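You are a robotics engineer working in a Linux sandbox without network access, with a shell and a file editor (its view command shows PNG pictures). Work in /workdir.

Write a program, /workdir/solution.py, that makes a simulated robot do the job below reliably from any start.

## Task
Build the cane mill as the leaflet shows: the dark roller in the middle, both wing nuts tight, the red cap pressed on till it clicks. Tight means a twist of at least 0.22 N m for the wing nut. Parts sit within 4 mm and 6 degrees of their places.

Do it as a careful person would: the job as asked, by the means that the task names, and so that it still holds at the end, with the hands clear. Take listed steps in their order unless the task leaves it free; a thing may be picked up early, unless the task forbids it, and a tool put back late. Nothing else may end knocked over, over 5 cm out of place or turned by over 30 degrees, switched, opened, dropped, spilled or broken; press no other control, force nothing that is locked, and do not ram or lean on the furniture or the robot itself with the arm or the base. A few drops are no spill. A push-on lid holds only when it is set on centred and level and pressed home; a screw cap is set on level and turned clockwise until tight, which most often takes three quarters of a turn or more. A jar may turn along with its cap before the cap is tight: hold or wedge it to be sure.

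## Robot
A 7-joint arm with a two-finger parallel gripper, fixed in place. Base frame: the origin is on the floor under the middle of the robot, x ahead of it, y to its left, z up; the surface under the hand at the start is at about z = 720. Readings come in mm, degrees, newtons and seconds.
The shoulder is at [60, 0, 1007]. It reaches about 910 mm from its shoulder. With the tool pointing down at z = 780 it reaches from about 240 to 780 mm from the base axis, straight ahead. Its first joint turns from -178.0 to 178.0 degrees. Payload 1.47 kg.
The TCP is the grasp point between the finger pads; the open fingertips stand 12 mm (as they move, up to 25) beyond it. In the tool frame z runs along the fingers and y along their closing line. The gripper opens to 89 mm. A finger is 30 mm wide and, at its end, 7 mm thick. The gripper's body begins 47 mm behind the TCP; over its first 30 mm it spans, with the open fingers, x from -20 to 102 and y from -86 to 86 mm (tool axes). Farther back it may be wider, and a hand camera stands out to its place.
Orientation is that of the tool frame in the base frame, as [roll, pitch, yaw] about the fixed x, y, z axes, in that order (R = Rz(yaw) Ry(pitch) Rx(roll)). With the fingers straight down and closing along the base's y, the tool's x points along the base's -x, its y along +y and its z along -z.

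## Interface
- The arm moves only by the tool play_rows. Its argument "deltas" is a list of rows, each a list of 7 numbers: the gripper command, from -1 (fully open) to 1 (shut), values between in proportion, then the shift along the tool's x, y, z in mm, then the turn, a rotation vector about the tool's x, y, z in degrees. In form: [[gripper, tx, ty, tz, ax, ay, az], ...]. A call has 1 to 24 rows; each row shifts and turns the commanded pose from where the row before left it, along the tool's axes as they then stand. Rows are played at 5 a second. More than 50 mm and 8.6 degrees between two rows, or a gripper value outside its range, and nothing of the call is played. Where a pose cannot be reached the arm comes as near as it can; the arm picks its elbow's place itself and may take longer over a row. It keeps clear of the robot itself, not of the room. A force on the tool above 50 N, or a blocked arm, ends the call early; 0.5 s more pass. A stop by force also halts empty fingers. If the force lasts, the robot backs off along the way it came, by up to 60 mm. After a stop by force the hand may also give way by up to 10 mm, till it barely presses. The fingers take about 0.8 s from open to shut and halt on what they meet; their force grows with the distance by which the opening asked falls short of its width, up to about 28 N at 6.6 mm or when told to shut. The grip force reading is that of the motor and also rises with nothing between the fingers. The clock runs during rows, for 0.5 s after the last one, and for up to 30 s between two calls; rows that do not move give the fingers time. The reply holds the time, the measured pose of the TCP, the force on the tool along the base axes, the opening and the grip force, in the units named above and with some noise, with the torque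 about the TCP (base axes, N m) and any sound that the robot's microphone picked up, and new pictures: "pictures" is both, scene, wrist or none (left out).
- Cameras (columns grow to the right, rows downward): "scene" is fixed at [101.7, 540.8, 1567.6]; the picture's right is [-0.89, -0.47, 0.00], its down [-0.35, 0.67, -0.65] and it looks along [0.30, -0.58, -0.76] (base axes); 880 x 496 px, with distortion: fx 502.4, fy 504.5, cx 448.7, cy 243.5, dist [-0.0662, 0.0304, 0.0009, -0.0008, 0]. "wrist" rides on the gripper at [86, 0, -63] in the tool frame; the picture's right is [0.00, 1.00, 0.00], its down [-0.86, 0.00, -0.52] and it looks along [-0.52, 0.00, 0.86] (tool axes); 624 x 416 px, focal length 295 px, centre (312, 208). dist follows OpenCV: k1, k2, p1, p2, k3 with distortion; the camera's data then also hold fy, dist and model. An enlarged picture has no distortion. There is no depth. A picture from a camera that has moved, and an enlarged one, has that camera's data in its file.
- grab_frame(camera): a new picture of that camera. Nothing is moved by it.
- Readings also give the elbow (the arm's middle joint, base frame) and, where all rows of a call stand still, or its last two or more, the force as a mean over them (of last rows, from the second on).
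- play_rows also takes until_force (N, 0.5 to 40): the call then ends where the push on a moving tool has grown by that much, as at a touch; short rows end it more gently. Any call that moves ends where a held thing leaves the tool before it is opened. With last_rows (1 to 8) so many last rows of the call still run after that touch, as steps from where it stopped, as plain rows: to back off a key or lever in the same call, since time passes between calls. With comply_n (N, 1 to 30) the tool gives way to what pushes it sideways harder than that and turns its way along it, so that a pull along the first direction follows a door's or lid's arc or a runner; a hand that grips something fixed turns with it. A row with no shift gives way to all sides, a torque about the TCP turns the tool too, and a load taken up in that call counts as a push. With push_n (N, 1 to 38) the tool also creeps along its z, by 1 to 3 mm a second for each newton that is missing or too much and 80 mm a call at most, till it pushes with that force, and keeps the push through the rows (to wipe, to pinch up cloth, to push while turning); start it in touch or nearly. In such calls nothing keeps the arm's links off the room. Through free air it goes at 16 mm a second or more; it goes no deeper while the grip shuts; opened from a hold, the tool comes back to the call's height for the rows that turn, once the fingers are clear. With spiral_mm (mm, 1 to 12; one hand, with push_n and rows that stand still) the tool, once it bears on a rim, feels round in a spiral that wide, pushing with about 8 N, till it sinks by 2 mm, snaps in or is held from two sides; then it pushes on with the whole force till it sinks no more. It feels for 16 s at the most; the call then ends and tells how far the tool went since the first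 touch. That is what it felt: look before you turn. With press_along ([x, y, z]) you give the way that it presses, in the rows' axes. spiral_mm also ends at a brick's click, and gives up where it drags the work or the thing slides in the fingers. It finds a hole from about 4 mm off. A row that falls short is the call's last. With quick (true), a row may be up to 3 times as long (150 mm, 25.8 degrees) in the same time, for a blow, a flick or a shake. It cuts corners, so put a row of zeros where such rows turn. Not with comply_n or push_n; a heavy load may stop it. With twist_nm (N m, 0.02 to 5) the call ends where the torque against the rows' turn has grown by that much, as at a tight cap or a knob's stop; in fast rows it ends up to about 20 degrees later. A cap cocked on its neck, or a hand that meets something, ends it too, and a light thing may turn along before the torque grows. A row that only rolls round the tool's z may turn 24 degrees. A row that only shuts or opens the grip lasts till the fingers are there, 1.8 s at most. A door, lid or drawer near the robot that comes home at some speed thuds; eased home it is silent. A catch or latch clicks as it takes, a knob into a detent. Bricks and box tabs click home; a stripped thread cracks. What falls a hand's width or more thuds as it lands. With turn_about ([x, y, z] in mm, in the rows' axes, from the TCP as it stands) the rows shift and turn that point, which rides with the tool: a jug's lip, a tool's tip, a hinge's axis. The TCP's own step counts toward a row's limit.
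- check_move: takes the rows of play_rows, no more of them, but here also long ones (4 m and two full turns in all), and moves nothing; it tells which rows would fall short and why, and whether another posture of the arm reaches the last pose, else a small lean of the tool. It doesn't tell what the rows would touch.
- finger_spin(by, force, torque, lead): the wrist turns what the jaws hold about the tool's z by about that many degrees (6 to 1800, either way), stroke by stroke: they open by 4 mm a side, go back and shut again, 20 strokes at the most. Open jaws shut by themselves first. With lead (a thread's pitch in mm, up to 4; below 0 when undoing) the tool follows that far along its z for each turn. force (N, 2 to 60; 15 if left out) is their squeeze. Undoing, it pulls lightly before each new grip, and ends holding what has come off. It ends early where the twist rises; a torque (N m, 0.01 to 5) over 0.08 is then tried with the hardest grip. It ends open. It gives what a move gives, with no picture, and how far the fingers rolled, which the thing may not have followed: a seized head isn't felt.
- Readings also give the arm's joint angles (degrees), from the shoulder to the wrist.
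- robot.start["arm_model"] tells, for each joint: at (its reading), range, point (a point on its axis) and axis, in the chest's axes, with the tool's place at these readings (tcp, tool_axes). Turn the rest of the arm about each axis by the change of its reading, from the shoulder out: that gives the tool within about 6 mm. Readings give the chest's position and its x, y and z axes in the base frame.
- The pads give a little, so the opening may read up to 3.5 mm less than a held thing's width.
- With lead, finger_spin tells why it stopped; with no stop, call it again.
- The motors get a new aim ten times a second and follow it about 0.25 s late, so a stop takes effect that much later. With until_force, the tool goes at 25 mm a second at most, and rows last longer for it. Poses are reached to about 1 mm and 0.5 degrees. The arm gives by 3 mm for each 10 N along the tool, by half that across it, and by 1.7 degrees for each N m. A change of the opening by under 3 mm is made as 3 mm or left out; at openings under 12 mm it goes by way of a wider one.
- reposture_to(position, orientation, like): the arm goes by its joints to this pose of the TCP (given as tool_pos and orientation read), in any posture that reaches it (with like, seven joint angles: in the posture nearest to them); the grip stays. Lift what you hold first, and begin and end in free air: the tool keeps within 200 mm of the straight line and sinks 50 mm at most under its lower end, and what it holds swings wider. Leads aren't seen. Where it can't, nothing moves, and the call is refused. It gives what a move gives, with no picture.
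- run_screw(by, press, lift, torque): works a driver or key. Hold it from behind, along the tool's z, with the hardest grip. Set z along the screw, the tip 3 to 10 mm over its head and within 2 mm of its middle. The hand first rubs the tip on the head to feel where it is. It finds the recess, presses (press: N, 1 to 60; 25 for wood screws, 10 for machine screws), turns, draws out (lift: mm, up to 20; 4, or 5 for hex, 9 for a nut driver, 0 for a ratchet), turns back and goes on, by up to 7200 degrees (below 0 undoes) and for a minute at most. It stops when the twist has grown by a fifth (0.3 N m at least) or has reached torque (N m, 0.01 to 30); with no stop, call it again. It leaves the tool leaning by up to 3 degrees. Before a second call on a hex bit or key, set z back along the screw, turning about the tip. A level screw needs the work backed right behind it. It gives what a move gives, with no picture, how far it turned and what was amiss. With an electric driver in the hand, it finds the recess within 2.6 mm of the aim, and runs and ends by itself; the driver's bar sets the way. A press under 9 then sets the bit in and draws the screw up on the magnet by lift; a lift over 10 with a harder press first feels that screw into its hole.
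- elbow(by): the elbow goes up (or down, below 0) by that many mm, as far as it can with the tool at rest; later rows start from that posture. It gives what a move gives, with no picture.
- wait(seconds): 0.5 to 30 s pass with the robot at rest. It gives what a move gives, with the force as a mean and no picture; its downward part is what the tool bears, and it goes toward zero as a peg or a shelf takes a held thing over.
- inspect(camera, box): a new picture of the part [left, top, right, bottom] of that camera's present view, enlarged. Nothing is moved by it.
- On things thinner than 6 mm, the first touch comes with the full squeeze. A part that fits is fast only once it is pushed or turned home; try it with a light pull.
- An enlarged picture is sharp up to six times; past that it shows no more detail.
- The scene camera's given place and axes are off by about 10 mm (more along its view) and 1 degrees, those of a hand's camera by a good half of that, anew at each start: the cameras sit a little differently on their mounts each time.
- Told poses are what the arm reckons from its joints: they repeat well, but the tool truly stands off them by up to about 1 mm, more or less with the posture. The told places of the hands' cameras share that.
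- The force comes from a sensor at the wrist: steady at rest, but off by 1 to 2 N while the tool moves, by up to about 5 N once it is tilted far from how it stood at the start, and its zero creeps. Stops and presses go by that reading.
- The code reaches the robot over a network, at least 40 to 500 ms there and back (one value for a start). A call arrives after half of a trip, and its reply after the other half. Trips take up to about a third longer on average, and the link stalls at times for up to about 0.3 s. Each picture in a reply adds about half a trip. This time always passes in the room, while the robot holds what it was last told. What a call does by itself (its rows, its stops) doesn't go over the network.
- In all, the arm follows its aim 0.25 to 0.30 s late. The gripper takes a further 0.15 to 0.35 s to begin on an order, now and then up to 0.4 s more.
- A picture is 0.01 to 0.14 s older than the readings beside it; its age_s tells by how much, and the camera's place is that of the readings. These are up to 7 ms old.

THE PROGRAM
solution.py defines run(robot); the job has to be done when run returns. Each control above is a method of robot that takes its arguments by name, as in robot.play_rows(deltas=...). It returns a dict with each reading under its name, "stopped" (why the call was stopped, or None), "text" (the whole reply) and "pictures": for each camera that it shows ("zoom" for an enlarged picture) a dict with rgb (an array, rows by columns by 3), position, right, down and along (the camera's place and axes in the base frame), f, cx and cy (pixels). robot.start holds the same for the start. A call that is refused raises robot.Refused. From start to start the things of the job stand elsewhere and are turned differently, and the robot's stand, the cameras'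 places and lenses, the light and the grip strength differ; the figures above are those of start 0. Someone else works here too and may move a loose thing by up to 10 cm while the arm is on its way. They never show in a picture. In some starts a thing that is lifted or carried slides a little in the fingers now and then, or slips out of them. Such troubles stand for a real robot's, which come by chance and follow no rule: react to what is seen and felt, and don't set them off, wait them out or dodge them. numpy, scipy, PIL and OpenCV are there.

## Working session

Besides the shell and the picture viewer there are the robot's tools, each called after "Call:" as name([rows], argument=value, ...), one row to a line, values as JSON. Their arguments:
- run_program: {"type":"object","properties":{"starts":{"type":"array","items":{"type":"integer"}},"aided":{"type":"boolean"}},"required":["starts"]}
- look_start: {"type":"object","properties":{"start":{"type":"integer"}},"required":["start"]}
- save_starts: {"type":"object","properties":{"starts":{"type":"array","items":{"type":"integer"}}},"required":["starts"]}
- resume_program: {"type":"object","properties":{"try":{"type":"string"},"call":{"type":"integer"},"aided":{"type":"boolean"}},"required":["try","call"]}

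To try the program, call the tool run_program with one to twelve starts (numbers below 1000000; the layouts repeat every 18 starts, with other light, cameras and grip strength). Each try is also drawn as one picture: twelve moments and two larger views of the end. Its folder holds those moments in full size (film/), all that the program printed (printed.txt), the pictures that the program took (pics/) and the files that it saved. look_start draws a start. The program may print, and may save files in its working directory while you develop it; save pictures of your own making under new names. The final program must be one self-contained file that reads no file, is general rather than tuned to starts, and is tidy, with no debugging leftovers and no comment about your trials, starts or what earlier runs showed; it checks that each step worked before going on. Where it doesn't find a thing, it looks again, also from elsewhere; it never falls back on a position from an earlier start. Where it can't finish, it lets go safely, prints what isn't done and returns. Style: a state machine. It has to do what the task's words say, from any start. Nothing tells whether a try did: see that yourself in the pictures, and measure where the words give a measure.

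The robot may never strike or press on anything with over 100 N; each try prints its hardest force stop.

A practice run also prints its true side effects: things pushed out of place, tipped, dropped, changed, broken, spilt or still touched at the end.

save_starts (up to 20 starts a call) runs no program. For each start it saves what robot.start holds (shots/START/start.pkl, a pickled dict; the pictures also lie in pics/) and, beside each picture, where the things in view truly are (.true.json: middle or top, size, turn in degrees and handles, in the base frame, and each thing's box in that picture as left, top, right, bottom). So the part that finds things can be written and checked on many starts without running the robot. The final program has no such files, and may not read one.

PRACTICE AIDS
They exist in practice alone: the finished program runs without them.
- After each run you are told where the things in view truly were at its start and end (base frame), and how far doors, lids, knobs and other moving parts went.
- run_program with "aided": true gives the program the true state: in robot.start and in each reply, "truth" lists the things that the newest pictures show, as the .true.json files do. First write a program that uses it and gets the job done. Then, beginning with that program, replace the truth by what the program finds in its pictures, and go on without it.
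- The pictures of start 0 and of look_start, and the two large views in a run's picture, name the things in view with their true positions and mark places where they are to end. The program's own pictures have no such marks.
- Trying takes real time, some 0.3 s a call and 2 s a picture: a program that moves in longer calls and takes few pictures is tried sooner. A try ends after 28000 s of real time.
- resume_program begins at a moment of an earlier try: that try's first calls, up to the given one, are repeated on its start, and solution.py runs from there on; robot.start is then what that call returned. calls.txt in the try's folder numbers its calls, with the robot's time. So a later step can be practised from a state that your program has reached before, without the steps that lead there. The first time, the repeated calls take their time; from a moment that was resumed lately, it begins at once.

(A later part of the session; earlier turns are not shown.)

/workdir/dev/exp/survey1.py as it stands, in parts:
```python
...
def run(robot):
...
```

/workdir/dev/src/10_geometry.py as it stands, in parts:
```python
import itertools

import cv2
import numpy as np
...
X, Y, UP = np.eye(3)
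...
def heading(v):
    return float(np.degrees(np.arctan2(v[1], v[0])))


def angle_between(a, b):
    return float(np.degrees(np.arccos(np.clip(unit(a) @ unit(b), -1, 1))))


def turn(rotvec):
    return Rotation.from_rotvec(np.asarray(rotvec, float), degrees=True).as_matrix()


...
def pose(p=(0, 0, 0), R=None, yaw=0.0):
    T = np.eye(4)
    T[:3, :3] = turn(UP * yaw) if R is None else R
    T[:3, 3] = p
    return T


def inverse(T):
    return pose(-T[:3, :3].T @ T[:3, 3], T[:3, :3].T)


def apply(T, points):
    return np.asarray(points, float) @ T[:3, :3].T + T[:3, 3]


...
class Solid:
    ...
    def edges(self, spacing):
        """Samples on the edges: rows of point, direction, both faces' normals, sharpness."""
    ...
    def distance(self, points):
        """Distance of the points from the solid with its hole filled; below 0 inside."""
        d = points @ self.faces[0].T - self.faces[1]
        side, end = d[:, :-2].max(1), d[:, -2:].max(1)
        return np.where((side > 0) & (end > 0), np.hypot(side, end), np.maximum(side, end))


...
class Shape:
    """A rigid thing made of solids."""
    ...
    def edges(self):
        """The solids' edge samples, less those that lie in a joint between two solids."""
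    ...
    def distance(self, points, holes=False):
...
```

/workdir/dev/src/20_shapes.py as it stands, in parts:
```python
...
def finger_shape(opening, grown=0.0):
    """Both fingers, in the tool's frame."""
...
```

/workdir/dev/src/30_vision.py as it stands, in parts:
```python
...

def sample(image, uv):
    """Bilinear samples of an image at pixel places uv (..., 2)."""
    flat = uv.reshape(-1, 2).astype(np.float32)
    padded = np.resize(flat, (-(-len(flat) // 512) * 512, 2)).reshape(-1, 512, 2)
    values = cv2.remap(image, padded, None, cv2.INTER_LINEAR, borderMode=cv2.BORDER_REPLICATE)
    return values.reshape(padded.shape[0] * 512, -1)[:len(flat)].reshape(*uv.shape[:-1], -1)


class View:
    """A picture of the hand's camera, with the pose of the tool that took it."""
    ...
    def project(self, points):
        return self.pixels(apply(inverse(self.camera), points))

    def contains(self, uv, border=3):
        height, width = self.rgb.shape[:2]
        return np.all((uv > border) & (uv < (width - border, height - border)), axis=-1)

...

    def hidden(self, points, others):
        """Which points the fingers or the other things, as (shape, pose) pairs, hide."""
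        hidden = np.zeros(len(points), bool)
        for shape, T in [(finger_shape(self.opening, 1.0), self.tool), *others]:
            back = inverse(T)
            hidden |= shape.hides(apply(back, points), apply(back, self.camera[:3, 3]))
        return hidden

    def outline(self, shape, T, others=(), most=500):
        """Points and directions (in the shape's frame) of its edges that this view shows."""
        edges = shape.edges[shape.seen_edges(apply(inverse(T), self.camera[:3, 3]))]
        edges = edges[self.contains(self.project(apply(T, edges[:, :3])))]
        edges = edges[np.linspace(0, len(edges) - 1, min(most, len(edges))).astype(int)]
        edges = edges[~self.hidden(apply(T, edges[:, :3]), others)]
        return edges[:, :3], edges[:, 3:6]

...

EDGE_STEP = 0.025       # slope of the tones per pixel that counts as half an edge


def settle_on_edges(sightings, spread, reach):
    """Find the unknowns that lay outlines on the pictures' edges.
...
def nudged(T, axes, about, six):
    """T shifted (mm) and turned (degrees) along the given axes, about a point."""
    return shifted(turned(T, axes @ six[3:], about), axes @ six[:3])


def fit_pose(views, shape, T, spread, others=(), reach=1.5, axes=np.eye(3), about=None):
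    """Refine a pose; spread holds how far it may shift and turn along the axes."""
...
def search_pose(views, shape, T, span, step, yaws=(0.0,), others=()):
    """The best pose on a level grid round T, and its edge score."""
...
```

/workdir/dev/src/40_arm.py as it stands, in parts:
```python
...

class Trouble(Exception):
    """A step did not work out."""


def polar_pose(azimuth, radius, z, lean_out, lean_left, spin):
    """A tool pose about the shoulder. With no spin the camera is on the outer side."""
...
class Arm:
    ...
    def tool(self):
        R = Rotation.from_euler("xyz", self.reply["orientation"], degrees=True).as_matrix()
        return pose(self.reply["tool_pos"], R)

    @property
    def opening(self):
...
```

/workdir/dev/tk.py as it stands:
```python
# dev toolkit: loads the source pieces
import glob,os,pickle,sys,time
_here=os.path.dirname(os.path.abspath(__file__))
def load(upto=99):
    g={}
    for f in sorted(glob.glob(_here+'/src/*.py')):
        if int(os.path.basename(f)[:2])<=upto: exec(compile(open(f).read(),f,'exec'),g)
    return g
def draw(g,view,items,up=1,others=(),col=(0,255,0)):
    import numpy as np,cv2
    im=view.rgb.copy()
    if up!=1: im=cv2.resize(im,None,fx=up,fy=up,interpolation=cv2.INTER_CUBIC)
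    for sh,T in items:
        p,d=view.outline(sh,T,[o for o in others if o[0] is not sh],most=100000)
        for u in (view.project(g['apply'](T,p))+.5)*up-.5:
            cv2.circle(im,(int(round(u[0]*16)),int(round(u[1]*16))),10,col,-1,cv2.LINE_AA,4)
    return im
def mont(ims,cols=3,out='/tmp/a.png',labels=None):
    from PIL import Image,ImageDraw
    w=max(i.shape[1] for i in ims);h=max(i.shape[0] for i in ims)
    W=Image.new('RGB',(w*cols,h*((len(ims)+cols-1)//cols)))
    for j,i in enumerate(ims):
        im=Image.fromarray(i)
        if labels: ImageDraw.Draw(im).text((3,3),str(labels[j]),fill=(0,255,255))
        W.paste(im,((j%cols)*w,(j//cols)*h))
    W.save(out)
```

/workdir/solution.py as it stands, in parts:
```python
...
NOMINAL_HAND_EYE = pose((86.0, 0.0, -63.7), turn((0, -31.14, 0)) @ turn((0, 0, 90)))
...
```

View /tmp/a.png

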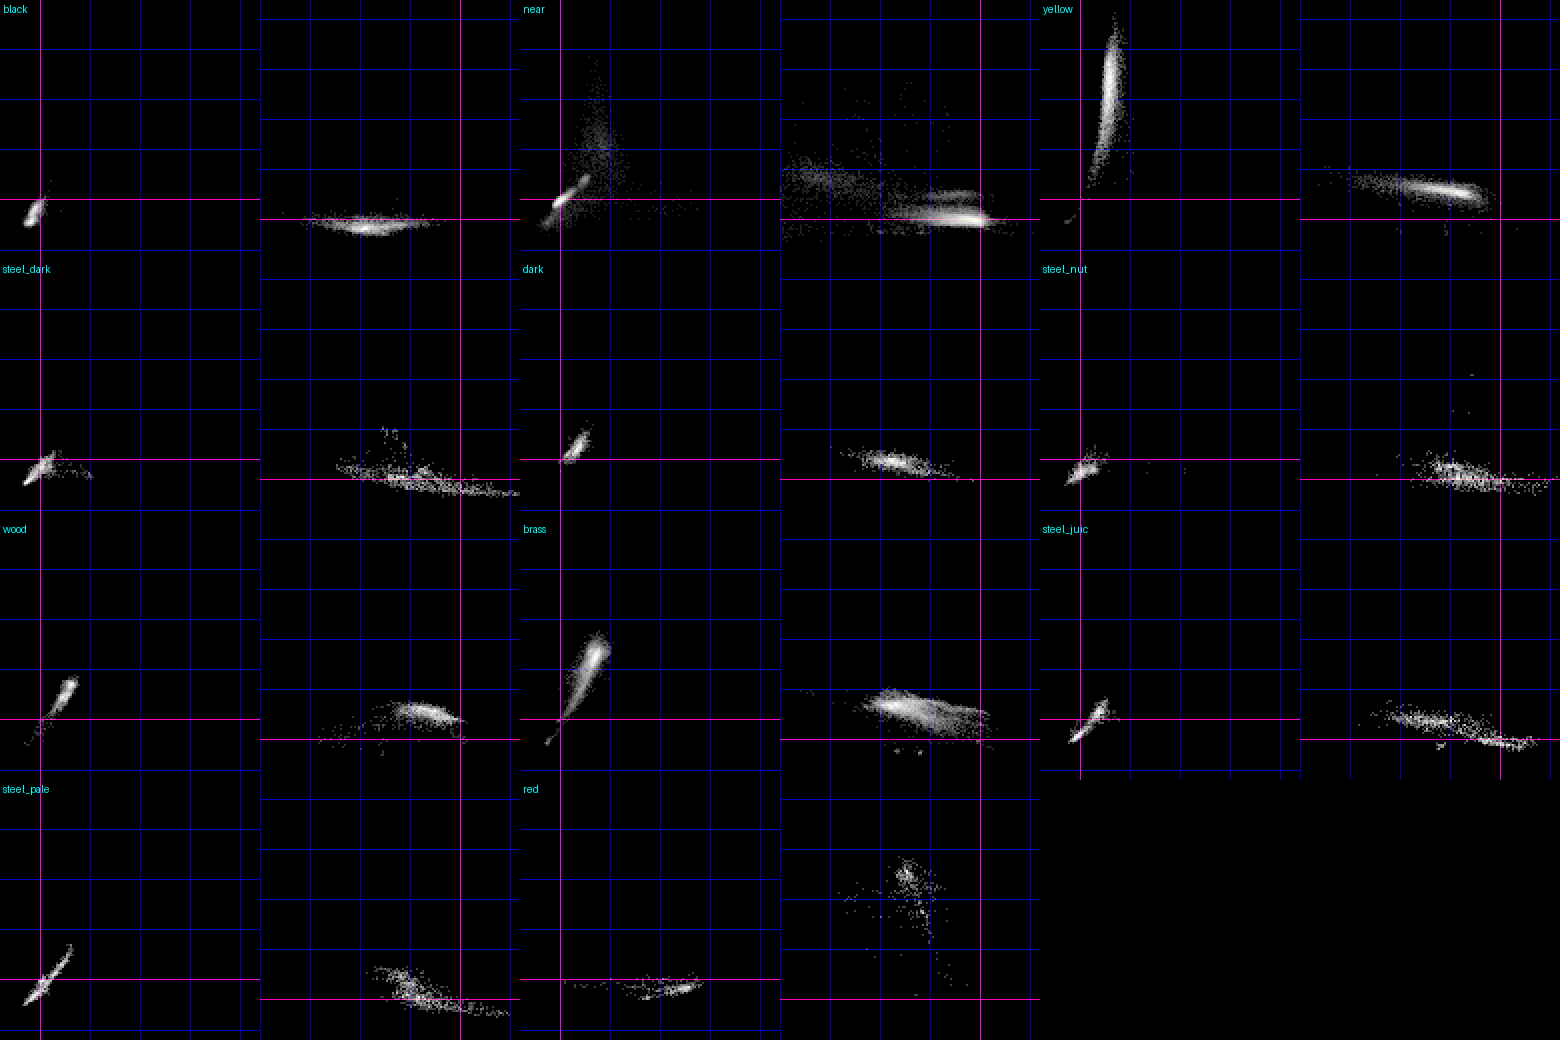

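```bash
cd /workdir/dev; python - <<'E'
s=open('src/30_vision.py').read()
s=s.replace('''    def hidden(self, points, others):''','''    def silhouette(self, shape, T, paint=None):
        """The pixels that a shape covers, or those of its solids that have this paint."""
        mask = np.zeros(self.rgb.shape[:2], np.uint8)
        for solid in shape.solids:
            if paint in (None, solid.paint):
                uv = np.clip(self.project(apply(T, solid.corners)), -20000, 20000)
                cv2.fillConvexPoly(mask, cv2.convexHull(np.round(uv).astype(np.int32)), 1)
        return mask

    def hidden(self, points, others):''')
s=s.replace('''EDGE_STEP = 0.025       # slope of the tones per pixel that counts as half an edge


''','').replace('''def sample(image, uv):''','''EDGE_STEP = 0.025       # slope of the tones per pixel that counts as half an edge


def sample(image, uv):''')
open('src/30_vision.py','w').write(s)
s=open('src/10_geometry.py').read()
s=s.replace("import itertools\n","import itertools\nfrom dataclasses import dataclass\n")
open('src/10_geometry.py','w').write(s)
E
cat > src/25_kinds.py <<'E'
@dataclass(frozen=True)
class Grip:
    """Where the pads can take a part: round a point, closing along the part's x or y."""
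    at: tuple
    width: float
    bites: tuple            # how far the fingertips may reach past that point, best first
    across: tuple = (0, 1, 0)
    cost: float = 0.0


@dataclass(frozen=True, eq=False)
class Kind:
    name: str
    shape: Shape
    count: int = 1
    period: float = 0.0     # the turn about its z after which it is the same; 0 if it is round
    rests: tuple = (0,)     # how it may lie, as turns about its x; the usual way first
    grips: tuple = ()


@dataclass(eq=False)
class Thing:
    kind: Kind
    pose: np.ndarray
    built_in: bool = False

    @property
    def body(self):
        return self.kind.shape, self.pose

    @property
    def middle(self):
        return apply(self.pose, self.kind.shape.middle)

    @property
    def tilt(self):
        return angle_between(self.pose[:3, 2], UP)


def roller_kind(name, shape, count, bite):
    return Kind(name, shape, count, 90, (0, 90, 75, 60, 45),
                (Grip((0, 0, 122), 9.6, (bite,)), Grip((0, 0, 56), 48, (12, 7), cost=3)))


MILL = Kind("base", BASE, period=360)
STAND, SHEET = Kind("rack", RACK, period=180), Kind("leaflet", LEAFLET, period=360)
BLOCK = Kind("strainer holder", HOLDER, period=180)
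STRAINERS = Kind("strainer", STRAINER, 1, 180, (0, 90),
                 (Grip((0, 0, 32), 3.6, (7,)), Grip((0, 0, 30), 45, (5, 1, -2), (1, 0, 0), cost=2)))
BUSHES = Kind("bush", BUSH, 6, 0, (0, 180, 90, 68), (Grip((0, 0, 18.7), 31.8, (8, 2.8)),))
KINGS, PALES = roller_kind("dark roller", KING, 1, 9), roller_kind("pale roller", PALE, 2, 11)
PILLARS = Kind("pillar", PILLAR, 2, 0, (0, 90), (Grip((0, 0, 60), 24.8, (12, 6)),))
BEAMS = Kind("head beam", BEAM, 1, 180, (0,), (Grip((0, 0, 6), 42, (4,)),))
NUTS = Kind("wing nut", NUT, 2, 180, (90, 0, 180),
            (Grip((0, 0, 19), 5, (4.5,)), Grip((0, 0, 19.5), 43, (7, 4), (1, 0, 0), cost=2)))
GEARS = Kind("gear", GEAR, 3, 90, (0, 180),
             (Grip((0, 0, 17), 26.8, (4,)), Grip((0, 0, 6), 57.4, (8, 4), cost=4)))
CRANKS = Kind("crank", CRANK, 1, 360, (0, 90, -90),
              (Grip((0, 0, 8), 24, (5.5,)), Grip((88, 0, 40), 21.6, (10, 5), (1, 0, 0), cost=4)))
CAPS = Kind("red cap", CAP, 1, 0, (0, 90, 180), (Grip((0, 0, 7), 20.6, (4,)),))
PARTS = (GEARS, BEAMS, CRANKS, PILLARS, KINGS, PALES, BUSHES, CAPS, STRAINERS, NUTS)


def resting(shape, R, x=0.0, y=0.0, level=TABLE):
    """The pose of a shape that rests on a level, turned by R, with its middle over x, y."""
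    middle = R @ shape.middle
    return pose((x - middle[0], y - middle[1], level - (shape.corners @ R[2]).min()), R)


E
cat > src/35_finding.py <<'E'
# --------------------------------------------------------------------------------------
# Finding things: colours suggest places, edges confirm them
# --------------------------------------------------------------------------------------

# Ranges of lightness, red over green and green over blue, measured from the table's own.
PAINTS = {
    "table": ((-0.9, 0.4), (-0.09, 0.13), (-0.06, 0.10)),
    "red": ((-1.7, 0.3), (0.55, 2.5), (-0.35, 0.25)),
    "plate": ((-1.5, -0.2), (0.3, 0.8), (0.0, 0.45)),
    "yellow": ((-1.4, 0.3), (0.1, 0.5), (0.78, 2.5)),
    "brass": ((-1.3, 0.4), (0.1, 0.5), (0.40, 0.85)),
    "wood": ((-0.72, 0.3), (0.15, 0.42), (0.13, 0.43)),
    "dark": ((-1.5, -0.58), (0.07, 0.32), (0.0, 0.27)),
    "black": ((-2.5, -0.55), (-0.22, 0.04), (-0.35, -0.04)),
    "steel": ((-0.85, 0.8), (-0.17, 0.2), (-0.32, -0.055)),
}
SOFTNESS = (0.06, 0.015, 0.015)
CELL = 3.0
MAP_X, MAP_Y = np.arange(90.0, 960.0, CELL), np.arange(-810.0, 810.0, CELL)


def warp_to_map(view, image, z):
    """A picture as it falls on the map's cells at the level z."""
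    cells = np.array([[CELL, 0, MAP_X[0]], [0, CELL, MAP_Y[0]], [0, 0, z], [0, 0, 1]])
    lens = np.array([[view.f, 0, view.centre[0]], [0, view.f, view.centre[1]], [0, 0, 1]])
    return cv2.warpPerspective(image, lens @ (inverse(view.camera) @ cells)[:3],
                               (len(MAP_X), len(MAP_Y)), flags=cv2.INTER_LINEAR | cv2.WARP_INVERSE_MAP)


def table_hue(views):
    """The commonest hue in the middle of the workplace."""
    x, y = np.meshgrid(MAP_X, MAP_Y)
    middle = (np.abs(x - 480) < 170) & (np.abs(y) < 400)
    tones = np.vstack([warp_to_map(v, v.tones, TABLE)[middle] for v in views])
    return np.median(tones[tones[:, 0] > np.median(tones[tones[:, 0] > 3, 0]), 1:], axis=0)


class Finder:
    """Looks for things in a set of views; what it knows already is left out of the search."""

    def __init__(self, views, hue, known=(), table=None):
        self.views, self.known, self.maps = views, [], {}
        self.paints = [self._paints(v, hue) for v in views]
        self.free = [dict.fromkeys(PAINTS, 1 - v.silhouette(finger_shape(v.opening, 4.0), v.tool))
                     for v in views]
        self.table = self._table_outline() if table is None else table
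        self.on_table = cv2.fillConvexPoly(np.zeros((len(MAP_Y), len(MAP_X)), np.uint8), np.round(
            (self.table - (MAP_X[0], MAP_Y[0])) / CELL).astype(np.int32), 1)
        for thing in known:
            self.explain(thing)

    @staticmethod
    def _paints(view, hue):
        light, tones = view.tones[..., 0], view.tones - np.array([0, *hue], np.float32)
        bare = np.abs(tones[..., 1:]).max(2) < 0.05
        tones[..., 0] -= np.percentile(light[bare], 60) if bare.mean() > 0.05 else np.median(light)
        shares = {}
        for paint, ranges in PAINTS.items():
            low, high = np.array(ranges, np.float32).T
            inside = np.minimum(tones - low, high - tones) / np.array(SOFTNESS, np.float32)
            shares[paint] = np.uint8(255 * np.clip(0.5 + inside.min(2) / 4, 0, 1))
        return shares

    def _table_outline(self):
        bare = cv2.morphologyEx(np.uint8(self.level("table", TABLE) > 0.45), cv2.MORPH_OPEN,
                                np.ones((7, 7), np.uint8))
        labels, count = ndimage.label(cv2.morphologyEx(bare, cv2.MORPH_CLOSE, np.ones((5, 5))))
        if not count:
            raise Trouble("the table was not seen")
        cells = np.argwhere(labels == np.argmax(np.bincount(labels.ravel())[1:]) + 1)[:, ::-1]
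        return cv2.convexHull(cells.astype(np.int32))[:, 0] * CELL + (MAP_X[0], MAP_Y[0])

    def explain(self, thing):
        self.known.append(thing)
        own = {s.paint for s in thing.kind.shape.solids}
        alike = {"wood": {"dark", "brass"}, "yellow": {"brass", "wood"}, "brass": {"wood", "dark"},
                 "black": {"steel"}, "steel": {"black"}, "plate": {"dark"}, "paper": set(PAINTS)}
        for view, free in zip(self.views, self.free):
            covered = cv2.dilate(view.silhouette(*thing.body), np.ones((5, 5), np.uint8))
            for paint in own.union(*(alike.get(p, ()) for p in own)) & set(PAINTS):
                free[paint] = free[paint] & ~covered
        self.maps.clear()

    def level(self, paint, z):
        """For each cell at the level z, the share of the views in which it has this paint."""
        if (paint, z) not in self.maps:
            total = sum(warp_to_map(v, cv2.merge([p[paint] * f[paint], 255 * f[paint]]), z) / np.float32(255)
                        for v, p, f in zip(self.views, self.paints, self.free))
            self.maps[paint, z] = total[..., 0] / (total[..., 1] + 0.15)
        return self.maps[paint, z]

    def colour_scores(self, shape, R, yaws):
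        """How well level cuts through a resting shape match the colours, by yaw and cell."""
        T = resting(shape, R)
        reach = int(shape.radius / CELL) + 4
        ticks = np.arange(-reach, reach + 1) * CELL
        grid = np.stack(np.meshgrid(ticks, ticks), -1).reshape(-1, 2)
        top = apply(T, shape.corners)[:, 2].max()
        scores, weight = np.zeros((len(yaws), len(MAP_Y), len(MAP_X)), np.float32), 0
        for z in [z for z in TABLE + np.array([3, 10, 20, 36, 55, 75]) if z < top]:
            points = apply(inverse(T), np.c_[grid, np.full(len(grid), z)])
            gap = shape.distance(points).reshape(len(ticks), -1)
            rim = (gap > 3) & (gap < 10)
            for paint in {s.paint for s in shape.solids}:
                cut = Shape([s for s in shape.solids if s.paint == paint]).distance(points, holes=True)
                cut = cut.reshape(gap.shape) < 0.5
                if cut.any():
                    kernel = np.float32(cut - 0.6 * rim * cut.sum() / rim.sum())
                    for score, yaw in zip(scores, yaws):
                        spun = cv2.warpAffine(kernel, cv2.getRotationMatrix2D((reach, reach), -yaw, 1),
                                              kernel.shape)
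                        score += cv2.filter2D(self.level(paint, z), -1, spun)
                    weight += cut.sum()
        return scores * self.on_table / weight

    def guesses(self, kind, rests, most):
        """Likely poses, as (colour score, pose), in groups that share a place."""
        options = []
        for rest in rests:
            period = kind.period if rest % 180 == 0 else 360
            step = 360 if kind in (GEARS, KINGS, PALES) and rest % 180 == 0 else 600 / kind.shape.radius
            yaws = np.arange(0, max(period, 1), step)
            scores = self.colour_scores(kind.shape, turn(X * rest), yaws)
            options.append((rest, scores.max(0), yaws[scores.argmax(0)]))
        best, groups = np.max([o[1] for o in options], axis=0), []
        x, y = np.meshgrid(MAP_X, MAP_Y)
        while len(groups) < most and best.max() > 0.1:
            peak = np.unravel_index(best.argmax(), best.shape)
            near = np.hypot(x - x[peak], y - y[peak]) < max(24.0, 0.5 * kind.shape.radius)
            group = []
            for rest, scores, yaws in options:
                cell = np.unravel_index((scores * near).argmax(), best.shape)
                if scores[cell] > 0.65 * best[peak]:
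                    R = turn(UP * yaws[cell]) @ turn(X * rest)
                    group.append((float(scores[cell]), resting(kind.shape, R, x[cell], y[cell])))
            groups.append(group)
            best[near] = 0
        return groups

    def best_views(self, shape, T, most=4):
        corners = apply(T, shape.corners[::3])
        shown = [np.mean(v.contains(v.project(corners)) & ~v.hidden(corners, ())) for v in self.views]
        return [self.views[i] for i in np.argsort(shown)[::-1][:most] if shown[i] > 0.6 * max(shown) > 0]

    def confirm(self, kind, T, span=8.0, yaws=None):
        """Lay a guess on the edges. Returns the pose and the share of its outline that is there."""
        views = self.best_views(kind.shape, T)
        if not views:
            return T, 0.0
        others = [t.body for t in self.known if t.kind is not kind]
        tilt = angle_between(T[:3, 2], UP)
        upright = min(tilt, 180 - tilt) < 5
        if yaws is None and upright and kind.period in (0, 90):
            yaws = np.arange(0, max(kind.period, 1), 7.5)
        elif yaws is None:
            yaws = np.linspace(-1, 1, 5) * 400 / kind.shape.radius
        T, _ = search_pose(views, kind.shape, T, span, max(2.0, span / 8), yaws, others)
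        spread = (3, 3, 0, 0, 0, 4) if upright else (3, 3, 2, 5, 5, 4)
        return fit_pose(views, kind.shape, T, spread, others, reach=max(2.0, span / 8))

    def clashes(self, thing):
        """Whether a thing would lie in one that is known."""
        points = apply(thing.pose, thing.kind.shape.edges[::5, :3])
        return any(np.mean(t.kind.shape.distance(apply(inverse(t.pose), points), holes=True) < -1.5) > 0.1
                   or t.kind is thing.kind and np.linalg.norm(t.middle - thing.middle) < 18
                   for t in self.known)

    def seats(self, kind):
        """Guesses that colours cannot give: a roller in the rack, the strainer in its holder."""
        places = {STAND: [pose((0, k * RACK_PITCH, 6.5)) for k in (-1, 0, 1)] * (kind in (KINGS, PALES)),
                  BLOCK: [pose((0, 0, 5))] * (kind is STRAINERS)}
        return [[(self.paint_share(kind.shape, t.pose @ place), t.pose @ place)]
                for t in self.known for place in places.get(t.kind, ())]

    def paint_share(self, shape, T):
        """How much of a shape's main solid shows its paint."""
        masks = [v.silhouette(Shape(shape.solids[:1]), T) > 0 for v in self.views]
        shown = np.concatenate([p[shape.solids[0].paint][m] for p, m in zip(self.paints, masks)])
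        return float(shown.sum() / 255 / max(len(shown), 1))

    def find(self, kind, count):
        """Up to so many things of a kind, which are known from then on."""
        ranked = []
        for group in self.seats(kind) + self.guesses(kind, kind.rests, count + 2):
            for colour, guess in group:
                T, support = self.confirm(kind, guess)
                usual = abs(angle_between(T[:3, 2], UP) - kind.rests[0]) < 10
                ranked.append((support + 0.3 * colour + 0.04 * usual, support, colour, Thing(kind, T)))
        found = []
        for score, support, colour, thing in sorted(ranked, key=lambda r: -r[0]):
            take = len(found) < count and score > 0.6 and not self.clashes(thing)
            if DEBUG: DEBUG(kind, score, support, colour, thing, take, self.clashes(thing))
            if take:
                found.append(thing)
                self.explain(thing)
        return found

DEBUG=None

E
python - <<'E'
s=open('/workdir/dev/src/40_arm.py').read()
a='''class Trouble(Exception):
    """A step did not work out."""


'''
open('/workdir/dev/src/40_arm.py','w').write(s.replace(a,''))
s=open('/workdir/dev/src/10_geometry.py').read()
s=s.replace('''Rotation

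# ---''','''Rotation


'''+a+'# ---',1)
open('/workdir/dev/src/10_geometry.py','w').write(s)
E
cat > /tmp/f0.py <<'E'
import sys; sys.path.insert(0,'/workdir/dev')
import tk,pickle,json,time; G=tk.load(40); globals().update(G)
np.set_printoptions(precision=1,suppress=True,linewidth=150)
ims=[]
for s in range(0,18,2):
    V=pickle.load(open(f'survey/{s}.pkl','rb'))
    W=[View(v['pic'],NOMINAL_HAND_EYE,88.8) for i,v in enumerate(V)]
    t=time.time(); hue=table_hue(W); F=Finder(W,hue); t1=time.time()
    im=np.dstack([F.level('red',745),F.level('table',720)*.6+F.level('yellow',730)*1,F.level('steel',730)]); im=np.uint8(255*np.clip(im,0,1)).copy()
    cv2.polylines(im,[np.int32((F.table-(MAP_X[0],MAP_Y[0]))/CELL)],True,(255,255,255))
    ims.append(im.transpose(1,0,2)[::-1,::-1])
    g=F.guesses(MILL,(0,),1)[0][0]; t2=time.time(); T,sup=F.confirm(MILL,g[1],12)
    print(s,hue.round(2).tolist(),round(g[0],2),T[:3,3],round(heading(T[:3,0]),1),round(sup,2),round(t1-t,1),round(t2-t1,1),round(time.time()-t2,1))
tk.mont(ims,3)
E
python /tmp/f0.py
```

```text
0 [0.18000000715255737, 0.25] 0.31 [575.1 -82.9 720. ] -0.1 0.84 5.5 9.3 1.5
2 [0.12999999523162842, 0.2199999988079071] 0.29 [579.4  61.7 720. ] 0.4 0.68 5.6 9.4 1.1
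4 [0.10999999940395355, 0.20999999344348907] 0.3 [476.4  74.1 720. ] -179.7 0.6 5.5 9.5 1.2
6 [0.18000000715255737, 0.23000000417232513] 0.33 [486.3 -30.3 720. ] -0.2 0.85 5.5 10.0 1.2
8 [0.10999999940395355, 0.20999999344348907] 0.33 [469.6  71.2 720. ] -0.0 0.69 5.5 8.8 1.1
10 [0.18000000715255737, 0.23000000417232513] 0.33 [479.6  20.9 720. ] 0.3 0.9 6.1 9.3 0.6
12 [0.15000000596046448, 0.23999999463558197] 0.28 [581.   21.4 720. ] 0.2 0.8 5.6 10.1 1.2
14 [0.12999999523162842, 0.20999999344348907] 0.29 [531.4 -37.4 720. ] -0.0 0.67 5.7 10.4 1.3
16 [0.10999999940395355, 0.20999999344348907] 0.25 [543.5  26.4 720. ] 179.8 0.67 5.6 10.4 1.1
```

View /tmp/a.png

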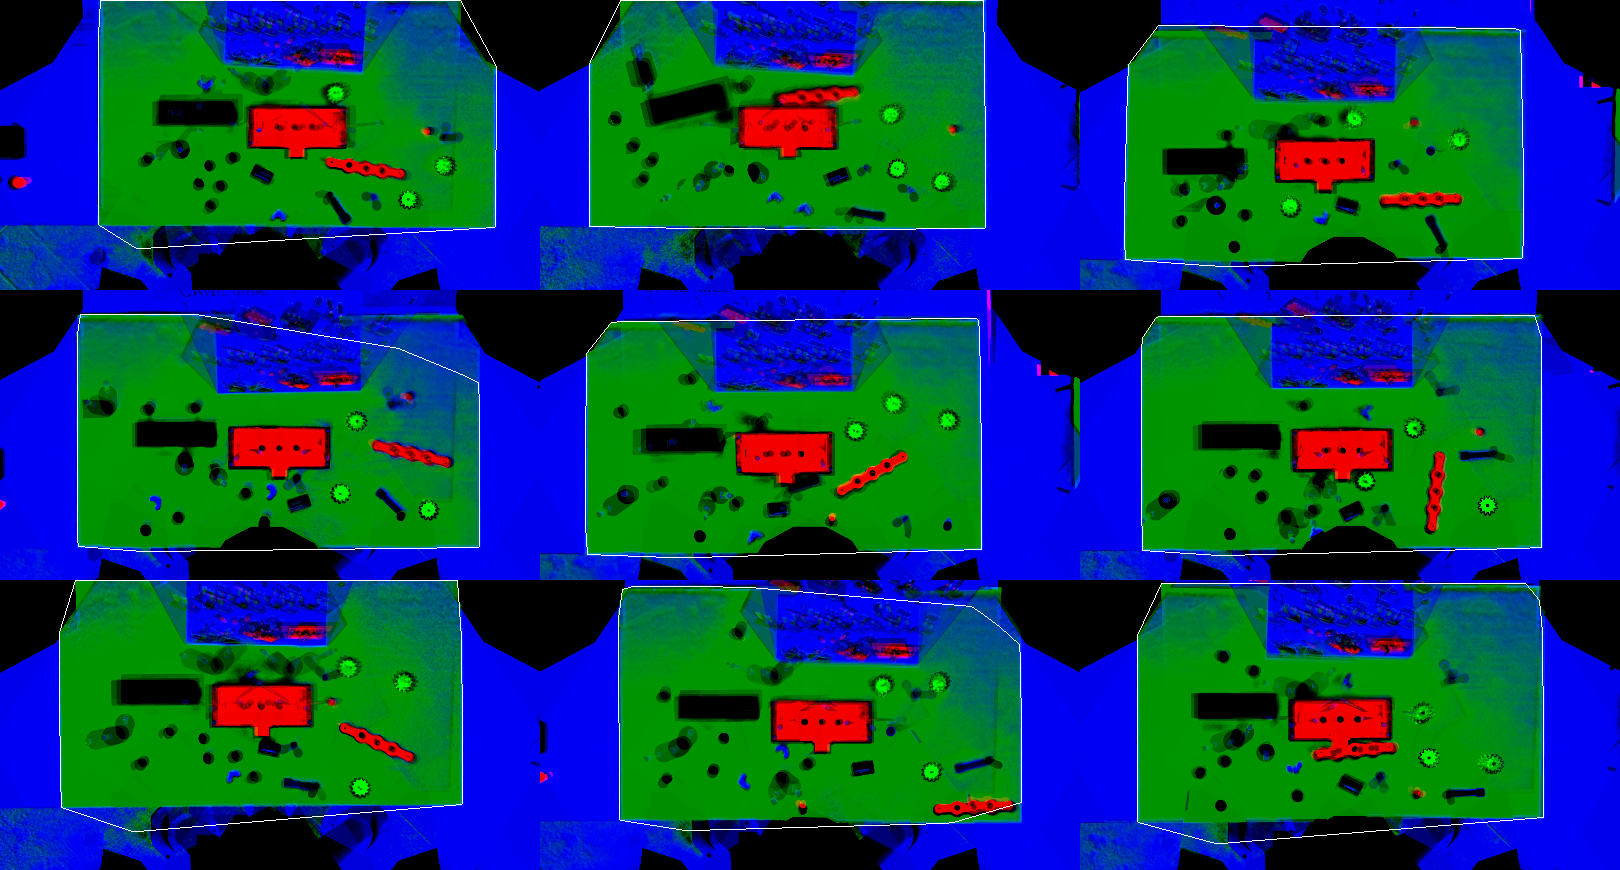

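```bash
cd /workdir/dev; python - <<'E'
s=open('src/35_finding.py').read()
a=s.index("    @staticmethod\n    def _paints"); b=s.index("    def explain(")
s=s[:a]+'''    @staticmethod
    def _paints(view, hue):
        """For each paint, how well each pixel fits it (0 to 255), judged by the table round it."""
        coarse = view.tones[4::8, 4::8]
        bare = (np.abs(coarse[..., 1:] - hue).max(2) < 0.1) & (coarse[..., 0] > coarse[..., 0].mean() - 0.3)
        usual = np.array([np.median(coarse[bare, 0] if bare.any() else coarse[..., 0]), *hue], np.float32)
        near = cv2.GaussianBlur(np.float32(np.dstack([coarse - usual, bare]) * bare[..., None]),
                                (0, 0), view.f / 90)
        ground = cv2.resize(usual + near[..., :3] / (near[..., 3:] + 0.05), view.rgb.shape[1::-1])
        tones, shares = cv2.split(view.tones - ground), {}
        for paint, ranges in PAINTS.items():
            inside = np.minimum.reduce([np.minimum(tone - low, high - tone) / soft
                                        for tone, (low, high), soft in zip(tones, ranges, SOFTNESS)])
            shares[paint] = np.uint8(255 * np.clip(0.5 + inside / 4, 0, 1))
        return shares

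    def _table_outline(self):
        bare = cv2.morphologyEx(np.uint8(self.level("table", TABLE) > 0.5), cv2.MORPH_OPEN, np.ones((7, 7)))
        labels, count = ndimage.label(bare)
        if not count:
            raise Trouble("the table was not seen")
        cells = np.argwhere(labels == np.argmax(np.bincount(labels.ravel())[1:]) + 1)[:, ::-1]
        return cv2.boxPoints(cv2.minAreaRect(np.float32(cells))) * CELL + (MAP_X[0], MAP_Y[0])

'''+s[b:]
s=s.replace('''            step = 360 if kind in (GEARS, KINGS, PALES) and rest % 180 == 0 else 600 / kind.shape.radius
            yaws = np.arange(0, max(period, 1), step)
''','''            yaws = np.arange(0, period if period > 90 else 1, max(7.5, 600 / kind.shape.radius))
''')
s=s.replace('''            yaws = np.linspace(-1, 1, 5) * 400 / kind.shape.radius
''','''            yaws = np.linspace(-1, 1, 7) * max(5.0, 500 / kind.shape.radius)
            yaws = np.r_[yaws, yaws + 180] if kind is MILL else yaws
''')
s=s.replace('''DEBUG=None
''','''    def find_leaflet(self, mill):
        """The leaflet stands behind the mill; failing its edges, it is taken to stand close."""
        guess = mill @ pose((170, 0, 0))
        T, _ = search_pose(self.views, LEAFLET, guess, 70, 6, np.arange(-12, 13, 1.5))
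        T, support = fit_pose(self.views, LEAFLET, T, (5, 5, 0, 0, 0, 2), reach=5)
        if DEBUG: DEBUG(SHEET, support, support, 0, Thing(SHEET, inverse(mill) @ T), True, False)
        leaflet = Thing(SHEET, T if support > 0.45 else guess)
        self.explain(leaflet)
        return leaflet


def calibrate(views, mill, reach):
    """How the camera really sits on the hand and where the mill is, from views of its base."""
    start = views[0].hand_eye

    def hand_eye(unknowns):
        return nudged(start, np.eye(3), start[:3, 3], unknowns[:6])

    def base(unknowns):
        return nudged(mill, np.eye(3), mill[:3, 3], np.r_[unknowns[6:8], 0, 0, 0, unknowns[8]])

    sightings = [(v, *v.outline(BASE, mill), lambda u, v=v: inverse(v.tool @ hand_eye(u)) @ base(u))
                 for v in views]
    unknowns, support = settle_on_edges(sightings, (6, 6, 6, 0.7, 0.7, 0.7, 10, 10, 1), reach)
    return hand_eye(unknowns), base(unknowns), float(np.mean(support))

DEBUG=None
''')
open('src/35_finding.py','w').write(s)
E
cat > /tmp/f1.py <<'E'
import sys; sys.path.insert(0,'/workdir/dev')
import tk,pickle,json,time; G=tk.load(40); globals().update(G)
np.set_printoptions(precision=1,suppress=True,linewidth=150)
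NAMES={'pale roller':'pale roller','brass bush':'bush','black pillar':'pillar','dark king roller':'dark roller','red head beam':'head beam','yellow gear':'gear','mill crank':'crank','juice strainer':'strainer','wing nut':'wing nut'}
def truth(s):
    out={}
    for c in('scene','wrist'):
        for t in json.load(open(f'/workdir/shots/{s}/pics/000_{c}.true.json'))['things']: out[(t['name'],tuple(t['centre']))]=t
    return list(out.values())
def one(s):
    V=pickle.load(open(f'survey/{s}.pkl','rb'))
    W=[View(v['pic'],NOMINAL_HAND_EYE,88.8) for i,v in enumerate(V) if i%5]
    log=[]; G['DEBUG']=lambda *a:log.append(a)
    t=time.time(); hue=table_hue(W); F=Finder(W,hue)
    mill=F.find(MILL,1)[0]; vs=F.best_views(BASE,mill.pose,8)
    for r in(10,3):
        he,mill.pose,sup=calibrate(vs,mill.pose,r)
        for v in W: v.hand_eye=he
    F=Finder(W,hue,[mill]); F.find_leaflet(mill.pose)
    for k in(STAND,BLOCK,*PARTS): F.find(k,k.count)
    out=f'== {s} t={time.time()-t:.0f} he {he[:3,3]-NOMINAL_HAND_EYE[:3,3]} sup {sup:.2f} mill {mill.pose[:3,3]} leaflet {log[1][4].pose[:2,3]} {heading(log[1][4].pose[:3,0]):.1f} {log[1][1]:.2f}\n'
    tr=truth(s%18)
    for k in (STAND,BLOCK,*PARTS):
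        L=[l for l in log if l[0] is k]; tk_=[l for l in L if l[5]]; rej=[l for l in L if not l[5] and not l[6]]
        errs=[min([np.linalg.norm(th.middle-t['centre']) for th in F.known if th.kind is k]+[999]) for t in tr if NAMES[t['name']]==k.name]
        flag=len(tk_)!=k.count or max(errs+[0])>6 or min([l[1] for l in tk_]+[1])<.75 or max([l[1] for l in rej]+[0])>.6
        if flag or VERB: out+=f"   {k.name} {len(tk_)}/{k.count} err {max(errs+[0]):.1f} took "+' '.join(f'{l[2]:.2f}/{l[3]:.2f}'+(f'@{l[4].tilt:.0f}' if l[4].tilt>1 else '') for l in tk_)+' rej '+' '.join(f'{l[2]:.2f}/{l[3]:.2f}@{l[4].tilt:.0f}{l[4].middle[:2].round()}' for l in rej[:1])+'\n'
    pickle.dump((he,[(t.kind.name,t.pose) for t in F.known],F.table),open(f'survey/found{s}.pkl','wb'))
    return out
if __name__=='__main__':
    S=[int(a) for a in sys.argv[1:]]; VERB=len(S)<3
    import multiprocessing as mp
    cv2.setNumThreads(1)
    with mp.Pool(2) as p:
        for o in p.imap(one,S): print(o,end='',flush=True)
E
export OMP_NUM_THREADS=1 OPENBLAS_NUM_THREADS=1; time python /tmp/f1.py 0 9
```

```text
== 0 t=103 he [10.3  3.7  3.7] sup 0.87 mill [582.8 -80.  720. ] leaflet [574.8 -83.1] -0.1 0.77
   rack 1/1 err 0.0 took 0.81/0.82 rej 
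   strainer holder 1/1 err 0.0 took 0.83/0.66 rej 0.30/0.52@0[522. 281.]
   gear 3/3 err 3.1 took 0.90/0.72 0.87/0.74 0.89/0.68 rej 
   head beam 1/1 err 2.3 took 0.86/0.84 rej 
   crank 1/1 err 1.8 took 0.81/0.64 rej 0.43/0.40@0[235. 250.]
   pillar 2/2 err 2.9 took 0.94/0.58 0.91/0.58 rej 0.40/0.58@94[ 209. -264.]
   dark roller 1/1 err 3.3 took 0.85/0.51 rej 0.71/0.00@0[623. 226.]
   pale roller 2/2 err 3.6 took 0.88/0.69 0.82/0.85 rej 
   bush 6/6 err 3.4 took 0.92/0.72 0.90/0.69 0.90/0.71 0.89/0.69 0.87/0.72 0.82/0.68 rej 
   red cap 1/1 err 0.0 took 0.90/0.92 rej 0.63/0.65@90[413. 759.]
   strainer 1/1 err 446.7 took 0.41/0.66 rej 0.36/0.65@0[847. 145.]
   wing nut 1/2 err 0.0 took 0.79/0.73@86 rej 0.38/0.59@93[ 271. -224.]
== 9 t=106 he [-9.5  2.9  0.4] sup 0.92 mill [480.4 116.9 720. ] leaflet [478.8 123.5] 179.9 0.66
   rack 1/1 err 0.0 took 0.85/0.83 rej 
   strainer holder 1/1 err 0.0 took 0.49/0.66 rej 0.36/0.54@0[610. 293.]
   gear 3/3 err 3.9 took 0.91/0.78 0.88/0.70 0.87/0.72 rej 
   head beam 1/1 err 3.0 took 0.84/0.86 rej 
   crank 1/1 err 3.5 took 0.87/0.58 rej 0.45/0.39@0[ 888. -340.]
   pillar 2/2 err 4.7 took 0.86/0.75 0.80/0.49 rej 0.59/0.60@90[174. 315.]
   dark roller 1/1 err 4.9 took 0.76/0.31@60 rej 0.33/0.21@0[400. 124.]
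   pale roller 1/2 err 463.7 took 0.78/0.61 rej 
   bush 6/6 err 5.8 took 0.94/0.72 0.92/0.67 0.86/0.69 0.86/0.69 0.82/0.68 0.65/0.67 rej 
   red cap 0/1 err 0.0 took  rej 
   strainer 1/1 err 425.5 took 0.54/0.67@98 rej 0.47/0.63@89[838. -83.]
   wing nut 1/2 err 0.0 took 0.49/0.62@86 rej 0.37/0.60@95[ 164. -300.]
real	1m46.673s
user	3m24.511s
sys	0m2.624s
```

```bash
cd /workdir/dev; cat > /tmp/h0.py <<'E'
import sys; sys.path.insert(0,'/workdir/dev')
import tk,pickle,json,time; G=tk.load(40); globals().update(G)
ims=[]
for s in (0,6,9,12,14,17):
    V=pickle.load(open(f'survey/{s}.pkl','rb'))
    W=[View(v['pic'],NOMINAL_HAND_EYE,88.8) for i,v in enumerate(V) if i%5]
    hue=table_hue(W); tot=0
    for v in W:
        f=np.float32(1-v.silhouette(finger_shape(88.8,4),v.tool))
        tot=tot+warp_to_map(v,np.dstack([v.tones*f[...,None],f]),720)
    m=tot[...,:3]/(tot[...,3:]+1e-3)-[0,*hue]
    for k in(1,2):
        im=cv2.applyColorMap(np.uint8(np.clip(128+m[...,k]*640,0,255)),cv2.COLORMAP_TURBO)[...,::-1]
        ims.append(np.ascontiguousarray(im.transpose(1,0,2)[::-1,::-1]))
ims.append(cv2.applyColorMap(np.uint8(np.tile(np.linspace(0,255,540),(30,1))),cv2.COLORMAP_TURBO)[...,::-1].copy())
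tk.mont(ims[0:12:2][:3]+ims[1:12:2][:3]+ims[0:12:2][3:]+ims[1:12:2][3:]+ims[12:],3)
E
python /tmp/h0.py; cat > /tmp/p.py <<'E'
import cProfile,pstats,sys
sys.argv=['x']; exec(open('/tmp/f1.py').read().split("if __name__")[0]); VERB=False
cProfile.run('one(3)','/tmp/prof'); pstats.Stats('/tmp/prof').sort_stats('cumtime').print_stats(22)
E
OMP_NUM_THREADS=1 python /tmp/p.py | tail -27 | cut -c1-130
```

```text
   List reduced from 352 to 22 due to restriction <22>

   ncalls  tottime  percall  cumtime  percall filename:lineno(function)
        1    0.000    0.000  106.541  106.541 {built-in method builtins.exec}
        1    0.005    0.005  106.541  106.541 <string>:1(<module>)
        1    0.003    0.003  106.536  106.536 <string>:10(one)
       13    0.006    0.000  100.737    7.749 /workdir/dev/src/35_finding.py:184(find)
       13    0.219    0.017   56.540    4.349 /workdir/dev/src/35_finding.py:119(guesses)
       33    2.532    0.077   55.473    1.681 /workdir/dev/src/35_finding.py:95(colour_scores)
     4117   47.410    0.012   47.410    0.012 {filter2D}
      138    0.008    0.000   42.606    0.309 /workdir/dev/src/35_finding.py:147(confirm)
      139    0.144    0.001   34.091    0.245 /workdir/dev/src/30_vision.py:180(search_pose)
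     3368    0.387    0.000   26.857    0.008 /workdir/dev/src/30_vision.py:73(outline)
    42300    2.095    0.000   20.103    0.000 /workdir/dev/src/10_geometry.py:193(hides)
     6148    0.275    0.000   19.886    0.003 /workdir/dev/src/30_vision.py:65(hidden)
    74580    1.293    0.000   11.868    0.000 /workdir/dev/src/10_geometry.py:129(blocks)
     2626    2.684    0.001   10.148    0.004 /workdir/dev/src/30_vision.py:100(edge_scores)
   616855    9.636    0.000    9.636    0.000 {method 'reduce' of 'numpy.ufunc' objects}
     3368    0.825    0.000    9.175    0.003 /workdir/dev/src/10_geometry.py:203(seen_edges)
    81756    4.537    0.000    7.965    0.000 /workdir/dev/src/10_geometry.py:133(span)
      139    0.009    0.000    7.591    0.055 /workdir/dev/src/30_vision.py:164(fit_pose)
     6188    0.108    0.000    6.432    0.001 /workdir/dev/src/20_shapes.py:74(finger_shape)
    37128    0.076    0.000    5.851    0.000 /workdir/dev/src/10_geometry.py:155(box)
    37128    0.575    0.000    5.560    0.000 /workdir/dev/src/10_geometry.py:93(__init__)
```

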